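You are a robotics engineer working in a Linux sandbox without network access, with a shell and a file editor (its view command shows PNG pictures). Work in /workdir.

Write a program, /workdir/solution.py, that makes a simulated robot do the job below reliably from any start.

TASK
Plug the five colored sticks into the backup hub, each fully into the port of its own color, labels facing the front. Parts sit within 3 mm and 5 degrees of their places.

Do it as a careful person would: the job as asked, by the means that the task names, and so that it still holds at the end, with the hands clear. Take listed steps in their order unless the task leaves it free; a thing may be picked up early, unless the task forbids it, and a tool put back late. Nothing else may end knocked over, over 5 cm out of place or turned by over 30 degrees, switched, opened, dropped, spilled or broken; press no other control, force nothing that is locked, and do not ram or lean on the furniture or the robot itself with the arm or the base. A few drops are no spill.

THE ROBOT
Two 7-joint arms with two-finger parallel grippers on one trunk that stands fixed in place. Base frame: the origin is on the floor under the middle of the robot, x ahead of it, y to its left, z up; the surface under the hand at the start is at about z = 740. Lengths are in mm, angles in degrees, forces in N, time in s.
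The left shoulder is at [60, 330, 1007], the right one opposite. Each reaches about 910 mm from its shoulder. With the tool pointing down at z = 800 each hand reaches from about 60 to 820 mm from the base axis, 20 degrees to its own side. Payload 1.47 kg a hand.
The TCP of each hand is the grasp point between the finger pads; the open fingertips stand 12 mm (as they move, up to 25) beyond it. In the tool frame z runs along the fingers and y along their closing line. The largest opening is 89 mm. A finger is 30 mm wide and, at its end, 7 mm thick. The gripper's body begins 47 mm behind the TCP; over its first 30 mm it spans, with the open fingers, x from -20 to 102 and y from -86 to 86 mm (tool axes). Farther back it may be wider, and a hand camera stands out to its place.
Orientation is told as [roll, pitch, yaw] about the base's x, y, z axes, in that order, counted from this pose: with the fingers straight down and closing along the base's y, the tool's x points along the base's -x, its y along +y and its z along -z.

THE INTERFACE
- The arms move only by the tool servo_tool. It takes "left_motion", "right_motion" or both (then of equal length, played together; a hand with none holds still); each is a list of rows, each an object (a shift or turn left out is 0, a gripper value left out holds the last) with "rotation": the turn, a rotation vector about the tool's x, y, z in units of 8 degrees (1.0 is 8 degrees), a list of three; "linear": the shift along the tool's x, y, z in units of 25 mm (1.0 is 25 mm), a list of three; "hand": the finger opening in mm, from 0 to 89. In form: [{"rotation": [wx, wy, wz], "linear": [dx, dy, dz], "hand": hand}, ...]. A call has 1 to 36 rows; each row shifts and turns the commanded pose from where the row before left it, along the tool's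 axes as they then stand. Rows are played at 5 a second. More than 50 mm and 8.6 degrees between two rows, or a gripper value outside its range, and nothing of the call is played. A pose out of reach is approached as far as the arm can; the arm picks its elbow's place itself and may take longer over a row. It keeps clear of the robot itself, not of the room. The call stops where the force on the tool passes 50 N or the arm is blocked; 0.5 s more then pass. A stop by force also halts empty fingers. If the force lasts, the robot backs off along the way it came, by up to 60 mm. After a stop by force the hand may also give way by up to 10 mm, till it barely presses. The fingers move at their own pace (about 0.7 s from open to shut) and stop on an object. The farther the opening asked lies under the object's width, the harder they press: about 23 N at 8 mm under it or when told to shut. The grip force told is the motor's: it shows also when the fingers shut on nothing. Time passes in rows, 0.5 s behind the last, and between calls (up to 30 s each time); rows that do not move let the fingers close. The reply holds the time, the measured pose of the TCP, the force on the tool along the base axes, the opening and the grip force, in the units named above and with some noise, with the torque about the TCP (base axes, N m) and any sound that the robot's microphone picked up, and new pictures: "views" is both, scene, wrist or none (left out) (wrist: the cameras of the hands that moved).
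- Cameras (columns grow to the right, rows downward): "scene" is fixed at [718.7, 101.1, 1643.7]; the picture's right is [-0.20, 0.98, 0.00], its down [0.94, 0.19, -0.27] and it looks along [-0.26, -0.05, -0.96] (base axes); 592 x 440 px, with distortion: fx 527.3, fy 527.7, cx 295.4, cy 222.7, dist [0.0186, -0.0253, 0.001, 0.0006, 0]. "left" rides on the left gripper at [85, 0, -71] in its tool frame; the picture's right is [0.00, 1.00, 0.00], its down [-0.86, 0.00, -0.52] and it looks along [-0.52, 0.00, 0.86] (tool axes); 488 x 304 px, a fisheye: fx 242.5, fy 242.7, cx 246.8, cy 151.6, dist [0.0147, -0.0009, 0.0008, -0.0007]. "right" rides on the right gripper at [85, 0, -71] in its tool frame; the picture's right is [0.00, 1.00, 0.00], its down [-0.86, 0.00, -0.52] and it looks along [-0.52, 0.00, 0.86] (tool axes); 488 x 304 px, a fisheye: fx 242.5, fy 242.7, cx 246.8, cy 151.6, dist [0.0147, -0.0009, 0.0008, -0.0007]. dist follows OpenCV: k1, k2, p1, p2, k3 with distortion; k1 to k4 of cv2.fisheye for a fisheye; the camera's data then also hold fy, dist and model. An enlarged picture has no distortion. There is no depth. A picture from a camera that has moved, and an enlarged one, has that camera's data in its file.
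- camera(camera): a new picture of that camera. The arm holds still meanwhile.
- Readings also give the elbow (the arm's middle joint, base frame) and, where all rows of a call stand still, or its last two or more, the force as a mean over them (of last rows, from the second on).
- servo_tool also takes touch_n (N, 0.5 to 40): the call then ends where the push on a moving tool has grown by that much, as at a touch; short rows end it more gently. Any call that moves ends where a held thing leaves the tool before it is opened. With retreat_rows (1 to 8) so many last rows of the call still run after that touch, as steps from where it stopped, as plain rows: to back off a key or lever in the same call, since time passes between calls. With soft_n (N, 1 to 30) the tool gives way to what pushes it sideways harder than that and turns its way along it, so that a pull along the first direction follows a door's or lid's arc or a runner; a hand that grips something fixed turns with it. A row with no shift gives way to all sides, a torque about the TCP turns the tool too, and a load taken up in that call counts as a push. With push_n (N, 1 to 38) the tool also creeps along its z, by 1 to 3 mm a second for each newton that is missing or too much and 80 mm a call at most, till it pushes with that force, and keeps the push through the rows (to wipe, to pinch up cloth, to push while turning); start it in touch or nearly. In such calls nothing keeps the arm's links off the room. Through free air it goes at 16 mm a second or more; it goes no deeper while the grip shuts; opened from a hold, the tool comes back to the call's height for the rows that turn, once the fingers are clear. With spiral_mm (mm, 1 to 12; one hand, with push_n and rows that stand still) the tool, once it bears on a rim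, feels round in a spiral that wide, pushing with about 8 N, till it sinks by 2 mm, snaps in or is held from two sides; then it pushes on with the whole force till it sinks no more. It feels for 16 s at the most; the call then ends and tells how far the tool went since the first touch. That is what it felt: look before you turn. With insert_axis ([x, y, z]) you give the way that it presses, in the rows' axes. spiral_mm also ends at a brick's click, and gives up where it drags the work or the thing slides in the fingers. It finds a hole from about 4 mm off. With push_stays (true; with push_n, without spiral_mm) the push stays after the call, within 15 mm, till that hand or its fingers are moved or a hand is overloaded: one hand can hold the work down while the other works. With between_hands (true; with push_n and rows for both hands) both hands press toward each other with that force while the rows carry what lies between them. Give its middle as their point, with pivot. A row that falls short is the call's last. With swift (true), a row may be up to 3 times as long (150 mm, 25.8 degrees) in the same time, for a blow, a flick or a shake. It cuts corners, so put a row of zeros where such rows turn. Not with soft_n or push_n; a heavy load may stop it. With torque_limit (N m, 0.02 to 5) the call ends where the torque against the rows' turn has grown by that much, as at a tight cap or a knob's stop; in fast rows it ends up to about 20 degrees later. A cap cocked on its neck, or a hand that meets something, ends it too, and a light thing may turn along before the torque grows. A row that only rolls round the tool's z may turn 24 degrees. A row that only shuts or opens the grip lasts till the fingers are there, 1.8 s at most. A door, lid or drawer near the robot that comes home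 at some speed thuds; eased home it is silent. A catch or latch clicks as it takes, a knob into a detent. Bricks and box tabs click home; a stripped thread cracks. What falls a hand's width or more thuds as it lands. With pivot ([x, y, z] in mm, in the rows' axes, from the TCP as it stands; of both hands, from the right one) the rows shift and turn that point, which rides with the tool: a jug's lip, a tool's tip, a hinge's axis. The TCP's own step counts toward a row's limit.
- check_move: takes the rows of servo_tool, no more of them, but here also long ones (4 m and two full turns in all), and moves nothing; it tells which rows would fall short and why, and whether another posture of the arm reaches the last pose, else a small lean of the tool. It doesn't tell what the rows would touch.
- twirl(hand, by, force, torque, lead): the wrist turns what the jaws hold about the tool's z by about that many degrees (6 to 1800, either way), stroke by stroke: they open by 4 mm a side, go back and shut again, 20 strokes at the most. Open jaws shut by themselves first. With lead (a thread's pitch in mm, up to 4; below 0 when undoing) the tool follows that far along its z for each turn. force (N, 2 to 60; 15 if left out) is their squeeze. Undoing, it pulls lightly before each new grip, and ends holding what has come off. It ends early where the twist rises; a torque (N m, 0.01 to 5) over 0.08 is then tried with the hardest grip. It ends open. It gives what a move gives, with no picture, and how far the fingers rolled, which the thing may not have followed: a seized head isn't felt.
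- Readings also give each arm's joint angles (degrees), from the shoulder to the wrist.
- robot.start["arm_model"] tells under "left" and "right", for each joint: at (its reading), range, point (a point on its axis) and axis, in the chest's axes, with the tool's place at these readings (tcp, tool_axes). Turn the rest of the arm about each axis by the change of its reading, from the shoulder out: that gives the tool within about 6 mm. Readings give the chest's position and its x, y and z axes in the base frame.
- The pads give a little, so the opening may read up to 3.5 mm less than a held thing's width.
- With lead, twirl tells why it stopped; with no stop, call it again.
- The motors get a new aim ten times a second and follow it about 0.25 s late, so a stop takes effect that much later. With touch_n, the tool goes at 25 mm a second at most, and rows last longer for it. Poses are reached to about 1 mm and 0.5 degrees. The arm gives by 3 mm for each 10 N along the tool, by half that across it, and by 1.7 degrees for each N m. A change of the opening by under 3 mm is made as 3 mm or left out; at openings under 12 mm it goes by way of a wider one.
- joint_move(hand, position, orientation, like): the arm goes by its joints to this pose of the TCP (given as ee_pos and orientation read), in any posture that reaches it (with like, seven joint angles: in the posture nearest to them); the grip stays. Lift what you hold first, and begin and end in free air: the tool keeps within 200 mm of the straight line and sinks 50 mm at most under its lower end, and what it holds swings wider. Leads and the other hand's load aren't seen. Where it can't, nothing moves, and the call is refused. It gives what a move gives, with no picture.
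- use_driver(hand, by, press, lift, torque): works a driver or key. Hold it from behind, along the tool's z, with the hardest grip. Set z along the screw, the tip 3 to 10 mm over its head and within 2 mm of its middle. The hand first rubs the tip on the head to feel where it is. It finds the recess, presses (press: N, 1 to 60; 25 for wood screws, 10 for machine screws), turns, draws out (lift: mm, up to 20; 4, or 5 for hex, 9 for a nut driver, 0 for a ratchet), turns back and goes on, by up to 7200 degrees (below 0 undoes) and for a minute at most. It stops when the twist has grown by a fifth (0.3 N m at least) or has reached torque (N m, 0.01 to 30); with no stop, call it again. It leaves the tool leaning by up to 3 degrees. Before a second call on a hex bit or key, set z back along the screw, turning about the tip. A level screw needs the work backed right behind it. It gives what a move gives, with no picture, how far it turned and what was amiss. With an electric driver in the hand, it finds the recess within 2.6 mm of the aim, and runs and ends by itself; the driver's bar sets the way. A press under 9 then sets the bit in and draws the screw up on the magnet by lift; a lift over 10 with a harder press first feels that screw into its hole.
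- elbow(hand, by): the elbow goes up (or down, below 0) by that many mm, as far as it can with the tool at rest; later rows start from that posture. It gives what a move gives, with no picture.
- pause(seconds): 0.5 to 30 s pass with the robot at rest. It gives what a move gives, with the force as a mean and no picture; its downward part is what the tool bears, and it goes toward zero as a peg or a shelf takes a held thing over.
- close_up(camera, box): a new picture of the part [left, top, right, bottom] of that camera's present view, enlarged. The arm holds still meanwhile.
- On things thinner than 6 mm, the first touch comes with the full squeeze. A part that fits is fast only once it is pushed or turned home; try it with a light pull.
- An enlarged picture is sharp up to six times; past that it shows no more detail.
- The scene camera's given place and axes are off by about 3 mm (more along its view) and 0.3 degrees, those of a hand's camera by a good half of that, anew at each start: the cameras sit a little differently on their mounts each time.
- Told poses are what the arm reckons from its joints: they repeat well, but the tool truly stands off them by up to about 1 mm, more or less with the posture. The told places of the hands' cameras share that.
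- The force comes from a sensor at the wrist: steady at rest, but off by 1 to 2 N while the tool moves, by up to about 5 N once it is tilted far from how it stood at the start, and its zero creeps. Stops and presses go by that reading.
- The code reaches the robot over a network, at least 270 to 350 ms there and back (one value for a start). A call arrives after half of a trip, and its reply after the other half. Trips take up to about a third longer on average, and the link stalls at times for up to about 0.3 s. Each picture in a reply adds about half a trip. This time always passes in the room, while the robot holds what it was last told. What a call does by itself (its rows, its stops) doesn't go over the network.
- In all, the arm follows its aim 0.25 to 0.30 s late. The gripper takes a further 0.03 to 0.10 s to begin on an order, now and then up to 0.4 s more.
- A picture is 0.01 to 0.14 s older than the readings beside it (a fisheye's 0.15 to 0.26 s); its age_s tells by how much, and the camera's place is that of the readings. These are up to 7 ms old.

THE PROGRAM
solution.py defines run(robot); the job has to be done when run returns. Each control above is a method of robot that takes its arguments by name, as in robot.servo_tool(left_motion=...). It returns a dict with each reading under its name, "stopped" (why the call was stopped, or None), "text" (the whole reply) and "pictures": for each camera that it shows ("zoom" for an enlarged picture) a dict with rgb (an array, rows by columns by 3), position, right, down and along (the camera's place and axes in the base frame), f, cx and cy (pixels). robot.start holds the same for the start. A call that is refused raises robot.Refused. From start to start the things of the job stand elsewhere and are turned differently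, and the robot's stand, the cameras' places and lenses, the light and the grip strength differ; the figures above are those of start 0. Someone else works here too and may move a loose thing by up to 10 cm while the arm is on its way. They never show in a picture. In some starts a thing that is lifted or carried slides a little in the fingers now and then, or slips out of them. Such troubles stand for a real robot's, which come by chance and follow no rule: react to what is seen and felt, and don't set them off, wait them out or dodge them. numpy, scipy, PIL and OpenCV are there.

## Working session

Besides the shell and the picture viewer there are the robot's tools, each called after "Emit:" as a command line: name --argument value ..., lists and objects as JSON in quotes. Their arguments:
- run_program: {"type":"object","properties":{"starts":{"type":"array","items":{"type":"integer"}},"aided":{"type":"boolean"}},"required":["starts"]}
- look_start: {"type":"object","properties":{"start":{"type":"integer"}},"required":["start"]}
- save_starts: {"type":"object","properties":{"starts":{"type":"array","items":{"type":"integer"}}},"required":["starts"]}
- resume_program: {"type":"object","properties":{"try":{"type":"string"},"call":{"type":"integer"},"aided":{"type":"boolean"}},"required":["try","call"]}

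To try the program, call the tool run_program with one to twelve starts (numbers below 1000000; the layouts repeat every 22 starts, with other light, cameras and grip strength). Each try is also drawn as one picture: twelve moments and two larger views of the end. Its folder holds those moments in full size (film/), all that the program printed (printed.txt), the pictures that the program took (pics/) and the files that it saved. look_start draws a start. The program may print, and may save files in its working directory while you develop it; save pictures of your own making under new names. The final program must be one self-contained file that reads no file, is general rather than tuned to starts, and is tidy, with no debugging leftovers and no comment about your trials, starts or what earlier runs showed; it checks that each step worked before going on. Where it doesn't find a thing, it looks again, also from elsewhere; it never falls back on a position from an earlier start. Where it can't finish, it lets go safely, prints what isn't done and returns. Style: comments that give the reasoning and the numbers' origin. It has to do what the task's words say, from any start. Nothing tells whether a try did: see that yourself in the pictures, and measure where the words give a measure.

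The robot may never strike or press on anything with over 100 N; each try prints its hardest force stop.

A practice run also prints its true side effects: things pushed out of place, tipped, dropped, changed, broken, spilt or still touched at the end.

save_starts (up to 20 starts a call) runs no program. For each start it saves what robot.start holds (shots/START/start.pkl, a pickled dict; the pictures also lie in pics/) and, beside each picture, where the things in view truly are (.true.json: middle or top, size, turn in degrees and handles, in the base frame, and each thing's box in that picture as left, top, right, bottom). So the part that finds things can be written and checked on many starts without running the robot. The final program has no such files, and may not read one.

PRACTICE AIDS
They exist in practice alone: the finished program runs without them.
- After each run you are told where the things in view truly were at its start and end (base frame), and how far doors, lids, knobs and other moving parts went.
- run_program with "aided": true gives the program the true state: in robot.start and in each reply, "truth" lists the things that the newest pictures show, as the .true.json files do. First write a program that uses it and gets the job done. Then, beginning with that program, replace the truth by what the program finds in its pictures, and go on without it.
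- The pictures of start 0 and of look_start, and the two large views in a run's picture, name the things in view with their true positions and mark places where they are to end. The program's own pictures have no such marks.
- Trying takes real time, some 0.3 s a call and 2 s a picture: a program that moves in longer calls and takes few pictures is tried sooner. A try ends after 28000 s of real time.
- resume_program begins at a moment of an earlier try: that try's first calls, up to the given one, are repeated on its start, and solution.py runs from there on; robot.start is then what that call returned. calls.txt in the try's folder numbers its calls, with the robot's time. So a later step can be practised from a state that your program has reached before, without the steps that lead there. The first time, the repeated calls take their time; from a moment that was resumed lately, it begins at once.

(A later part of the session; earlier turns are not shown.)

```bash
            arm.tcp, arm.aim = arm.tcp.shifted(arm.bias), arm.aim.shifted(arm.bias)
            half = min((self.rack.at([0.0, y, 25.0]) for y in (-65.0, 65.0)),
                       key=lambda place: norm(place - arm.shoulder))
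            for tcp in arm.lookouts(half)[:3]:
                arm.travel(tcp, self.around(arm))
                rack_views.append(arm.view())
        self.read_rack(rack_views)
        self.scene_errors = {name: getattr(self, name) * top.inverse()
                             for name, top in self.seen_in_scene.items()}

    def search(self, color):
        """Find a stick that is not where it was: near its last place first, then all over."""
        self.locate_blocks()
        middle = (self.hub.p + self.rack.p) / 2
        spots = [self.sticks[color].p] if color in self.sticks else []
        spots += [middle + [x, y, 0.0] for x, y in product((0, -190, 150), (0, -190, 190))]
        obstacles = self.obstacles(color)
        for spot in spots:
            spot = np.append(spot[:2], RACK_Z)
            arm = self.use(self.nearest_arm(spot))
            views = []
            for tcp in arm.lookouts(spot):
                arm.travel(tcp, self.around(arm))
                views.append(arm.view())
            places = tinted_places(views, color, spot, 200.0, obstacles[1:]) if views else []
            dbg('  search', color, spot, len(views), [p.round() for p in places])  #D
            for place in places:
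                if self.identify(color, place):
                    return
        raise Mishap("the stick was not found")

    def identify(self, color, place):
        """Look closely at a place; True if the stick is there."""
        arm, obstacles, views = self.use(self.nearest_arm(place)), self.obstacles(color), []
        for tcp in arm.lookouts(place):
            arm.travel(tcp, self.around(arm))
            views.append(arm.close_up(place, 60.0))
        if len(views) < 2:
            return False
        found = [recognize(views, color, near, self.solids(), obstacles[1:], 0.5)
                 for near in tinted_places(views, color, place, 45.0, obstacles[1:], 2)]
        stick, score = max(found, key=lambda result: result[1], default=(None, 0.0))
        dbg('  identify', color, place.round(), len(views), None if stick is None else (stick.p, stick.R[2]), round(score))  #D
        if score < 12.0 or not certain(views, color, stick, obstacles[1:], 0.5):
            return False
        self.sticks[color] = stick
        self.lost.discard(color)
        return True

    def inspect(self, arm, color, tcp):
        """Measure the stick from two poses just short of a grip, to either side of it.

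        The arm stands much as it will for the grip, so its own errors drop out.
        """
        obstacles, stick, views = self.around(arm, color), self.sticks[color], []
        for back in (70.0, 100.0):
            poses = [backed(tcp, back).shifted(tcp.R[:, 1] * by) for by in range(-66, 67, 22)]
            poses = [pose for pose in poses
                     if arm.reaches(pose) and clearance(arm.boxes(pose), obstacles) > 10.0]
            if len(poses) >= 3:
                break
        require(len(poses) >= 2, "there is no room to look at the stick")
        for pose in sorted((poses[0], poses[-1]), key=lambda pose: norm(pose.p - arm.tcp.p)):
            arm.travel(pose, obstacles + stick_boxes(stick))
            views.append(arm.close_up(stick.p, 45.0))
        blockers = obstacles[1:]
        fit = fit_stick(views, color, stick, blockers, (5, 3, 2), paper=False)
        fit = best_flip(views, color, fit, blockers, 1.0)[0]
        fit = fit_stick(views, color, fit, blockers, (2, 1.5, 1))
        dbg('  inspect', arm.side, color, fit.p, 'd', fit.p - stick.p, turn_between(stick.R, fit.R), 'lead', round(best_flip(views, color, fit, blockers, 0.5)[2]))  #D
        if not certain(views, color, fit, blockers, 0.5):
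            fit = recognize(views, color, stick.p, self.solids(), blockers, 0.5)[0]
            require(certain(views, color, fit, blockers, 0.5), "the stick is not where it was")
        # What stands or lies this near to level is level.
        self.sticks[color] = levelled(fit) if apart(fit, levelled(fit))[1] < 1.5 else fit
        return self.sticks[color]

    # ---- handling a stick

    def grip(self, arm, color, grip):
        """Go in along the fingers and shut them on the stick."""
        stick = self.sticks[color]
        tcp = stick * grip.tcp
        start = backed(tcp, APPROACH)
        arm.set_opening(grip.opening)
        arm.travel(start, self.around(arm))
        trim = arm.home_in(start)
        require(arm.move(tcp.shifted(trim), step=5.0, touch_n=8.0), "the fingers met something")
        before = arm.tcp
        arm.set_opening(0.0)
        dbg('  grip', arm.side, 'err', tcp.local(before.p), tcp.local(arm.tcp.p), 'trim', trim, 'opening', arm.opening, grip.width, arm.force)  #D
        require(-3.5 < arm.opening - grip.width < 2.0, "the fingers did not shut on the stick")
        # The pads bring the stick to their middle and square it; along them it stays as it was.
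        slipped = tcp.inverse() * arm.tcp
        in_plane = Pose(slipped.p * [1, 0, 1], turn(Y * turn_between(np.eye(3), slipped.R)))
        arm.held = (grip.tcp * in_plane).inverse()

    def lift(self, arm):
        # Over the depth of a slot it goes gently, in case the stick is caught.
        free = arm.move(arm.aim.shifted(Z * 14.0), step=5.0, touch_n=15.0)
        arm.check_load()
        require(free, "the stick is caught")
        arm.move(arm.aim.shifted(Z * 16.0), step=16.0)
        arm.check_load()

    def release(self, arm, width):
        arm.set_opening(width + 10.0)
        arm.held = None
        arm.move(backed(arm.aim, APPROACH), step=15.0)

    def lay_down(self, arm, color):
        """Put what the hand holds on the bare table."""
        place = self.free_place()
        # The TCP's height with the fingertips just over the table; a stick hangs 60 lower at most.
        lowest = Pose(place + Z * (fingertips(arm.opening) + 1.5), tool_axes(0.0))
        arm.travel(lowest.shifted(Z * 75.0), self.around(arm, color))
        arm.move(lowest, step=4.0, touch_n=4.0)
        self.sticks[color] = arm.tcp * arm.held
        self.lost.add(color)
        self.release(arm, min(arm.opening + 8.0, WIDE - 10.0))

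    def pass_on(self, giver, color, grip):
        """Hand the stick over. Returns the arm that now holds it by its top."""
        taker = self.other(giver)
        meeting = meeting_pose(giver, grip, self.meeting_place())
        giver.travel(meeting * giver.held.inverse(), self.around(giver, color))
        self.sticks[color] = giver.tcp * giver.held

        def choose():
            boxes = gripper_boxes(giver.tcp, giver.opening)
            top = plan_taking_over(taker, self.sticks[color], self.home(color), boxes,
                                   self.obstacles(color))
            require(top is not None, "the other hand can't get at the stick")
            return top
        taker.set_opening(choose().opening)
        self.inspect(taker, color, self.sticks[color] * choose().tcp)
        self.grip(taker, color, choose())
        self.release(giver, grip.width)
        self.park(giver, color)
        return taker

    def meeting_place(self):
        # High enough for the lower hand's camera, which stands 108 mm off the tool's axis.
        return self.free_place() + Z * 130.0

    def check_fingers(self, arm, color):
        """Measure the stick's place between the pads, where it may have slid."""
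        arm.check_load()
        expected = arm.tcp * arm.held
        view = arm.close_up(expected.at(-Z * 4.0), 34.0)
        # The pads mirror the stick's color, so its sides between them are left out.
        view.blockers = gripper_boxes(arm.tcp, arm.opening - 3.0)
        stick = fit_in_fingers(view, color, expected)
        require(stick is not None, "the stick can't be made out between the fingers")
        if norm(stick.at(TIP) - expected.at(TIP)) > 1.2:
            arm.held = arm.tcp.inverse() * stick

    def over_port(self, arm, color, height):
        """The tool's pose with the plug's tip that high over its port."""
        return self.home(color).shifted(Z * (HOME_DEPTH + height)) * arm.held.inverse()

    def sight_port(self, arm, color):
        """Bring the stick near its port and measure the hub anew from there; True if seen."""
        number, obstacles = self.ports[color], self.around(arm, color)
        port, tag = PORTS[number], TAGS[number]
        hover = self.over_port(arm, color, 18.0)
        away = -unit(hover.R[:, 0] * [1, 1, 0])

        def marks_seen(tcp):
            view = arm.expected_view(tcp)
            return sum(sees_mark(view, self.hub, middle, size, obstacles[1:])
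                       for middle, size in ((port, PORT_SIZE), (tag, TAG_SIZE)))
        poses = [hover.shifted(away * back + self.hub.R[:, 0] * front + Z * up)
                 for back, front, up in ((10, 0, 0), (0, 0, 0), (25, 36, 0), (45, 36, 0),
                                         (65, 36, 0), (25, 0, 42), (50, 0, 42), (0, 0, 42))]
        poses = [tcp for tcp in poses
                 if arm.reaches(tcp) and clearance(arm.boxes(tcp), obstacles) > 7.0]
        arm.travel(max(poses, key=marks_seen, default=hover), obstacles)
        view = arm.close_up(self.hub.at((port + tag) / 2), 45.0)
        marks = hub_marks(view, self.hub, 4.0, obstacles[1:])
        if not marks:
            return False
        hub = fit_hub(view, self.hub, marks)
        error = np.abs(mark_errors(view.pose, hub, marks)).max()
        # The next port looks just the same: the tag's color tells them apart.
        points = plane_grid(Pose(hub.at(tag), hub.R), (7.0, 14.0), 2.0).reshape(-1, 3)
        tints = tint(view.colors(points), color)[view.sees(points + Z, obstacles[1:])]
        dbg('  port', color, 'marks', len(marks), 'd', hub.at(port) - self.hub.at(port), 'err %.2f' % error, 'tint %.2f' % (tints.mean() if len(tints) else -1), 'from', arm.tcp.p - hover.p)  #D
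        if error > 1.2 or (len(tints) > 30 and tints.mean() < 0.08):
            return False
        self.set_block("hub", hub)
        return True

    def depth(self, arm):
        return HUB_Z - (arm.tcp * arm.held).at(TIP)[2]

    def enter_port(self, arm, color):
        """Lower the plug into the port's mouth, feeling for it if need be; True if it is in."""
        if not self.sight_port(arm, color):
            self.locate_blocks(color)
            require(self.sight_port(arm, color), "the port can't be made out")
        self.check_fingers(arm, color)
        start = self.over_port(arm, color, 5.0)
        require(arm.reaches(start), "the stick sits too crooked in the fingers")
        arm.travel(start, self.around(arm, color))
        arm.home_in(start)
        e = arm.tcp.p - start.p  #D
        arm.move(arm.aim.shifted(-Z * 12.0), step=1.5, touch_n=TOUCH_N)
        arm.check_load()
        dbg('  touch', 'err', e, (arm.tcp.p - start.p)[:2], 'depth %.1f' % self.depth(arm))  #D
        if self.depth(arm) < IN_MOUTH + 1.0:
            arm.press(FEEL_N, -Z)
            dbg('  feel depth %.1f' % self.depth(arm), arm.force)  #D
        if self.depth(arm) < IN_MOUTH:
            # A stick that slid on the way down stops the hand just as early as a miss does.
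            self.check_fingers(arm, color)
        if self.depth(arm) < IN_MOUTH:
            arm.press(PUSH_N, -Z, spiral_mm=4.0)
            dbg('  SPIRAL depth %.1f' % self.depth(arm), (arm.tcp.p - start.p)[:2], arm.force, arm.snapped)  #D
        arm.check_load()
        return self.depth(arm) >= IN_MOUTH

    def insert(self, arm, color):
        for _ in range(3):
            if self.enter_port(arm, color):
                return
            arm.move(arm.aim.shifted(Z * 18.0), step=6.0)
        raise Mishap("the plug did not find the port")

    def push_home(self, arm, color):
        """Push the stick home, let go, and see how it stands."""
        for force in (PUSH_N, PUSH_N + 8.0):
            if self.depth(arm) < HOME_DEPTH - 1.5 or not arm.snapped:
                arm.press(force, -Z)
                dbg('  push depth %.1f' % self.depth(arm), arm.force, arm.snapped)  #D
            if arm.snapped or self.depth(arm) > HOME_DEPTH - 1.0:
                break
        self.sticks[color], tcp = self.home(color), arm.tcp
        self.release(arm, 2 * BODY[1])
        self.inspect(arm, color, tcp)

    def advance(self, color):
        """Take the stick one step on from however it is now."""
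        stick, home, obstacles = self.sticks[color], self.home(color), self.obstacles(color)
        plans = (lambda stick: plan_direct(self.arms, stick, home, obstacles),
                 lambda stick: plan_passing(self.arms, stick, home, self.meeting_place(), obstacles),
                 lambda stick: plan_lifting(self.arms, stick, obstacles))
        kind, plan = next(((k, plan) for k, make in enumerate(plans) if (plan := make(stick))), (3, None))
        require(plan is not None, "no grip gets at the stick")
        arm, grip = plan
        dbg('plan', color, ('direct', 'pass', 'lift')[kind], arm.side, 'w', grip.width, grip.opening, 'tcp', grip.tcp.p, 'z', grip.tcp.R[:, 2], 'span %.0f' % arm.span(stick * grip.tcp), 't', self.robot.t)  #D
        self.use(arm).set_opening(grip.opening)
        seen = self.inspect(arm, color, stick * grip.tcp)
        if apart(seen, stick)[1] > 15.0 or not can_take(arm, seen, grip, obstacles):
            dbg('  replan')  #D
            return
        proud = kind == 0 and self.in_its_port(color, seen) is not None
        self.grip(arm, color, grip)
        if not proud:
            self.lift(arm)
            if kind == 2:
                self.lay_down(arm, color)
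                return
            if kind == 1:
                arm = self.pass_on(arm, color, grip)
            self.insert(arm, color)
        self.push_home(arm, color)

    def recover(self, color):
        """After a mishap: empty the hands safely and get them into free air."""
        for arm in self.arms:
            if arm.held is not None:
                self.sticks[color] = arm.tcp * arm.held
            if arm.held is None or arm.opening <= 8.0:
                arm.held = None
                arm.set_opening(min(max(arm.opening, 2 * BODY[1]) + 6.0, WIDE))
                if not arm.parked():
                    arm.move(backed(arm.aim, APPROACH), step=15.0)
        self.lost.add(color)
        for arm in self.arms:
            if arm.held is not None:
                self.use(arm).move(arm.aim.shifted(Z * 25.0), step=8.0)
                self.lay_down(arm, color)

    def seated(self, color):
        if color in self.lost:
            return False
        # Short of the snap a stick stands 4.5 mm out; the pictures tell its height to about 1.
        out = self.in_its_port(color, self.sticks[color])
        return out is not None and out < 2.3

    def plug(self, color):
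        for _ in range(TRIES_PER_ROUND):
            try:
                if color in self.lost:
                    self.search(color)
                if self.seated(color):
                    return
                self.advance(color)
            except Mishap as mishap:
                print(f"{color} stick: {mishap}")
                dbg('MISHAP', color, mishap, 't', self.robot.t)  #D
                self.recover(color)

    def do(self):
        self.survey()
        for color in sorted(COLORS, key=self.ports.get):
            self.plug(color)
        for arm in self.arms:
            self.park(arm)


def run(robot):
    robot = Rec(robot)  #D
    job = Job(robot)
    job.do()
    dbg('END', [c for c in COLORS if job.seated(c)], robot.t)  #D
E
python - <<'E'
s=open('/workdir/dev/p1_geo.py').read()
s=s.replace('from scipy.optimize import least_squares','from scipy.optimize import least_squares, linear_sum_assignment')
open('/workdir/dev/p1_geo.py','w').write(s)
E
cat > mk.sh <<'E'
cd /workdir/dev
(cat p1_geo.py p2_stick.py p3_arm.py p4_plan.py p5_job.py; echo; echo "def dbg(*a):"; echo "    if VERBOSE[0]: print(*a)"; echo "VERBOSE=[0]") > m.py
cat p1_geo.py p2_stick.py p3_arm.py p4_plan.py p5_job.py rec.py wrap.py $1 > ../solution.py
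E
cat > wrap.py <<'E'
_run = run
def run(robot):
    try: _run(robot)
    except Exception:
        import traceback; dbg(traceback.format_exc()); print('EXC')
E
sh mk.sh
cat > t8.py <<'E'
from tu import *; from recs import records
import m; m.VERBOSE[0]=1
print(len(TOP_GRIPS),len(SIDE_GRIPS))
for s in STARTS[::2]:
    R=records('../runs/011_start%d'%s); G=pickle.load(open('data_%d.pkl'%s,'rb'))
    for i,g in enumerate(G):
        if g['kind']!='held': continue
        p=G[i-1]; c=g['color']; t=p['truth'][NAMES[c]]; hub,rack,B=blocks(p); sd=g['side']
        B+= [Box(upright(o),BODY) for n,o in p['truth'].items() if n.endswith('stick') and n!=NAMES[c] and o['tilt']<5]
        S=fit_stick(views(p),c,upright(t),B,(3,2,1.5,1)); certain(views(p),c,S,B,0.5)
        grip=[r[2] for r in R if r[3]==p['tag'] and r[0]=='servo_tool' and r[1][sd+'_motion'][0].get('hand')==0][0]
        T0=tcp_of(dict(reps=[grip],side=sd)); T1=tcp_of(g); op=g['reps'][0][sd+'_opening']
        if op<10: continue
        held=T0.inverse()*levelled(S); held=Pose(held.p*[1,0,1],held.R); E=T1*held; v=views(g)[0]; v.blockers=gripper_boxes(T1,op-3)
        t0=time.time(); fit_in_fingers(v,c,E)
        F=fit_in_fingers(v,c,E*Pose(Z*9,np.eye(3)))
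        F=fit_in_fingers(v,c,E*Pose(Z*(22.5+6),turn(Y*11))*Pose(-Z*22.5,np.eye(3))); print('   tip err',None if F is None else E.local(F.at(TIP))-TIP,'t %.1f'%((time.time()-t0)/3))
E
python t8.py | cut -c1-130
```

```text
88 7416
    certain green 108 0.5354602594261266 0.4166666666666667
    fingers green slid 0.6 7.2 turned [-0.06 -0.   -0.44] -0.4 8.5 n 23 mean 0.61
    fingers green slid 9.6 7.2 turned [-0.06 -0.   -9.44] -0.4 8.5 n 23 mean 0.61
    fingers green slid 6.7 0.8 turned [ 2.71  0.   -3.07] -12.9 7.9 n 23 mean 0.64
   tip err [-1.09 -0.    2.91] t 1.1
    certain red 103 0.8012963853872274 0.9223300970873787
    fingers red slid -0.0 13.7 turned [-0.27 -0.   -0.32] -0.1 13.9 n 23 mean 0.90
    fingers red slid 9.0 13.7 turned [-0.27 -0.   -9.32] -0.1 13.9 n 23 mean 0.90
    fingers red slid 8.3 4.4 turned [ 5.25 -0.   -5.8 ] -11.1 13.9 n 23 mean 0.90
   tip err [-0.18 -0.   -0.28] t 1.1
    certain purple 108 0.6151664611915714 0.5462962962962963
    fingers purple slid -0.2 8.9 turned [ 0.61 -0.   -0.6 ] -0.0 10.1 n 23 mean 0.69
    fingers purple slid 8.8 8.9 turned [ 0.61 -0.   -9.6 ] -0.0 10.1 n 23 mean 0.69
    fingers purple slid 3.7 2.1 turned [ 4.95 -0.   -4.73] -11.7 10.1 n 23 mean 0.74
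   tip err [ 0.08 -0.    0.83] t 1.1
    certain yellow 108 0.8235809013301816 0.8333333333333334
    fingers yellow slid 0.1 2.2 turned [ 0.6  -0.   -0.93] 0.9 1.9 n 23 mean 0.39
    fingers yellow slid 9.1 2.2 turned [ 0.6   0.   -9.93] 0.9 1.9 n 23 mean 0.39
    fingers yellow slid 3.9 -3.0 turned [ 4.34  0.   -4.52] -11.6 1.8 n 22 mean 0.38
   tip err [-0.51  0.    1.15] t 1.0
    certain blue 104 0.6044588035155096 0.4519230769230769
    fingers blue slid -0.4 3.1 turned [-1.16  0.   -1.51] -0.4 4.6 n 22 mean 0.44
    fingers blue slid 8.6 3.1 turned [ -1.16   0.   -10.51] -0.4 4.6 n 22 mean 0.44
    fingers blue slid 6.5 -0.5 turned [ 3.39  0.   -8.63] -10.1 4.6 n 22 mean 0.51
   tip err [-3.16  0.   -2.7 ] t 1.1
    certain green 108 0.5965744775693316 0.4537037037037037
    fingers green slid 0.1 -1.0 turned [ 0.51 -0.   -2.5 ] -2.4 2.2 n 23 mean 0.39
    fingers green slid 9.1 -1.0 turned [  0.51   0.   -11.5 ] -2.4 2.2 n 23 mean 0.39
    fingers green slid 7.8 -2.4 turned [ 6.36 -0.   -7.78] -13.5 2.1 n 23 mean 0.39
   tip err [ 1.95 -0.   -2.4 ] t 1.1
    certain red 108 0.8556711398982382 0.9259259259259259
    fingers red slid -0.6 6.3 turned [-0.38 -0.    0.09] -0.2 6.7 n 23 mean 0.57
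    fingers red slid 8.4 6.3 turned [-0.38 -0.   -8.91] -0.2 6.7 n 23 mean 0.57
    fingers red slid 6.9 -0.1 turned [ 4.51  0.   -6.48] -11.4 7.1 n 23 mean 0.61
   tip err [-0.83  0.   -0.8 ] t 1.0
    certain purple 100 0.6288655090984917 0.52
    fingers purple slid 0.1 3.6 turned [ 0.23  0.   -0.31] -0.3 5.8 n 23 mean 0.46
    fingers purple slid 9.1 3.6 turned [ 0.23 -0.   -9.31] -0.3 5.8 n 23 mean 0.46
    fingers purple slid 3.9 -1.7 turned [ 3.82 -0.   -3.84] -12.3 4.4 n 23 mean 0.49
   tip err [-0.49 -0.    1.93] t 0.9
    certain yellow 104 0.8077682228096398 0.9423076923076923
    fingers yellow slid 0.3 1.6 turned [-0.08 -0.   -0.55] -1.8 5.4 n 22 mean 0.55
    fingers yellow slid 9.3 1.6 turned [-0.08 -0.   -9.55] -1.8 5.4 n 22 mean 0.55
    fingers yellow slid 7.6 -1.0 turned [ 6.06 -0.   -6.75] -12.5 4.5 n 22 mean 0.50
   tip err [ 1.29  0.   -1.35] t 0.9
    certain blue 108 0.6191753460608299 0.42592592592592593
    fingers blue slid -0.6 5.5 turned [-1.36 -0.   -1.8 ] -0.3 7.6 n 21 mean 0.56
    fingers blue slid 8.4 5.5 turned [ -1.36  -0.   -10.8 ] -0.3 7.6 n 21 mean 0.56
    fingers blue slid 6.4 1.7 turned [ 4.32  0.   -7.91] -11.5 7.6 n 23 mean 0.63
   tip err [-1.28  0.   -2.18] t 0.9
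    certain green 102 0.5666297732616303 0.4215686274509804
    fingers green slid 0.0 4.0 turned [0.05 0.   0.1 ] -0.5 4.8 n 23 mean 0.48
    fingers green slid 9.0 4.0 turned [ 0.05  0.   -8.9 ] -0.5 4.8 n 23 mean 0.48
    fingers green slid 6.2 -0.1 turned [ 3.44  0.   -3.33] -12.3 4.1 n 23 mean 0.48
   tip err [-0.75  0.    2.5 ] t 1.0
    certain red 100 0.827971521904594 0.92
    fingers red slid 0.4 7.7 turned [-1.03  0.   -1.74] -0.2 9.3 n 23 mean 0.64
    fingers red slid 9.4 7.7 turned [ -1.03  -0.   -10.74] -0.2 9.3 n 23 mean 0.64
    fingers red slid 9.8 1.0 turned [ 4.88  0.   -7.1 ] -11.1 9.2 n 23 mean 0.70
   tip err [-0.79  0.   -1.49] t 1.1
    certain purple 102 0.6230050074554546 0.5
    fingers purple slid -0.0 9.2 turned [ 0.64 -0.   -0.97] 0.5 8.9 n 23 mean 0.70
    fingers purple slid 9.0 9.2 turned [-0.89  0.   -7.62] -0.5 9.2 n 23 mean 0.70
    fingers purple slid 3.7 2.0 turned [ 4.43 -0.   -4.43] -11.5 9.1 n 23 mean 0.70
   tip err [-0.52 -0.    1.23] t 0.9
    certain yellow 100 0.7970180388921283 0.91
    fingers yellow slid -0.7 7.7 turned [ 0.65 -0.   -0.31] 0.4 8.5 n 22 mean 0.65
    fingers yellow slid 8.3 7.7 turned [ 0.65 -0.   -9.31] 0.4 8.5 n 22 mean 0.65
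    fingers yellow slid 3.2 1.3 turned [ 6.52  0.   -6.  ] -10.5 8.6 n 23 mean 0.67
   tip err [ 0.68 -0.   -0.72] t 0.9
    certain blue 104 0.3847956239026804 0.41346153846153844
    fingers blue slid -0.3 1.8 turned [ 0.01 -0.    0.15] -0.2 3.5 n 18 mean 0.40
    fingers blue slid 8.7 1.8 turned [ 0.01  0.   -8.85] -0.2 3.5 n 18 mean 0.40
    fingers blue slid 9.3 -1.0 turned [ -8.78  -0.   -11.35] 23.5 3.0 n 38 mean 0.38
   tip err [-34.59   0.     3.  ] t 1.1
    certain green 104 0.5745842681554321 0.4230769230769231
    fingers green slid 0.2 4.1 turned [ 0.9   0.   -2.64] -1.7 5.2 n 23 mean 0.48
    fingers green slid 9.2 4.1 turned [  0.9    0.   -11.64] -1.7 5.2 n 23 mean 0.48
    fingers green slid 6.4 -0.4 turned [ 6.89  0.   -8.02] -12.7 5.4 n 23 mean 0.54
   tip err [ 1.99 -0.   -2.76] t 1.1
    certain red 104 0.8726967773247254 0.9807692307692307
    fingers red slid 0.8 7.1 turned [ 6.83 -0.    5.35] -9.7 9.1 n 18 mean 0.69
    fingers red slid 9.8 7.1 turned [ 6.83 -0.   -3.65] -9.7 9.1 n 18 mean 0.69
    fingers red slid 10.8 1.3 turned [ -9.08   0.   -15.28] 22.4 11.8 n 38 mean 0.61
   tip err [-35.12  -0.    -1.15] t 0.9
    certain purple 99 0.6136875435582473 0.5656565656565656
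    fingers purple slid -1.0 7.5 turned [ 9.77  0.   -2.63] -24.1 13.1 n 28 mean 0.77
    fingers purple slid 8.0 7.5 turned [  9.77  -0.   -11.63] -24.1 13.1 n 28 mean 0.77
    fingers purple slid 2.5 6.6 turned [10.5  -0.   -3.82] -26.0 12.8 n 38 mean 0.64
   tip err [14.23 -0.    1.84] t 0.9
    certain yellow 107 0.8436493662361226 0.9439252336448598
    fingers yellow slid 0.2 2.7 turned [-0.06  0.   -0.09] -0.4 3.5 n 23 mean 0.42
    fingers yellow slid 9.2 2.7 turned [-0.06  0.   -9.09] -0.4 3.5 n 23 mean 0.42
    fingers yellow slid 3.9 -2.7 turned [ 3.76  0.   -4.08] -12.5 3.3 n 23 mean 0.45
   tip err [-0.46  0.    1.7 ] t 1.0
    certain blue 96 0.6023973816893146 0.4583333333333333
    fingers blue slid -1.8 1.8 turned [0.1  0.   1.01] 2.3 2.8 n 23 mean 0.38
    fingers blue slid 7.2 1.8 turned [ 1.    0.   -5.66] 1.5 3.1 n 23 mean 0.38
    fingers blue slid 4.5 -0.3 turned [ 4.4  -0.   -5.33] -10.8 3.6 n 23 mean 0.46
   tip err [-1.1  -0.    0.34] t 1.0
```

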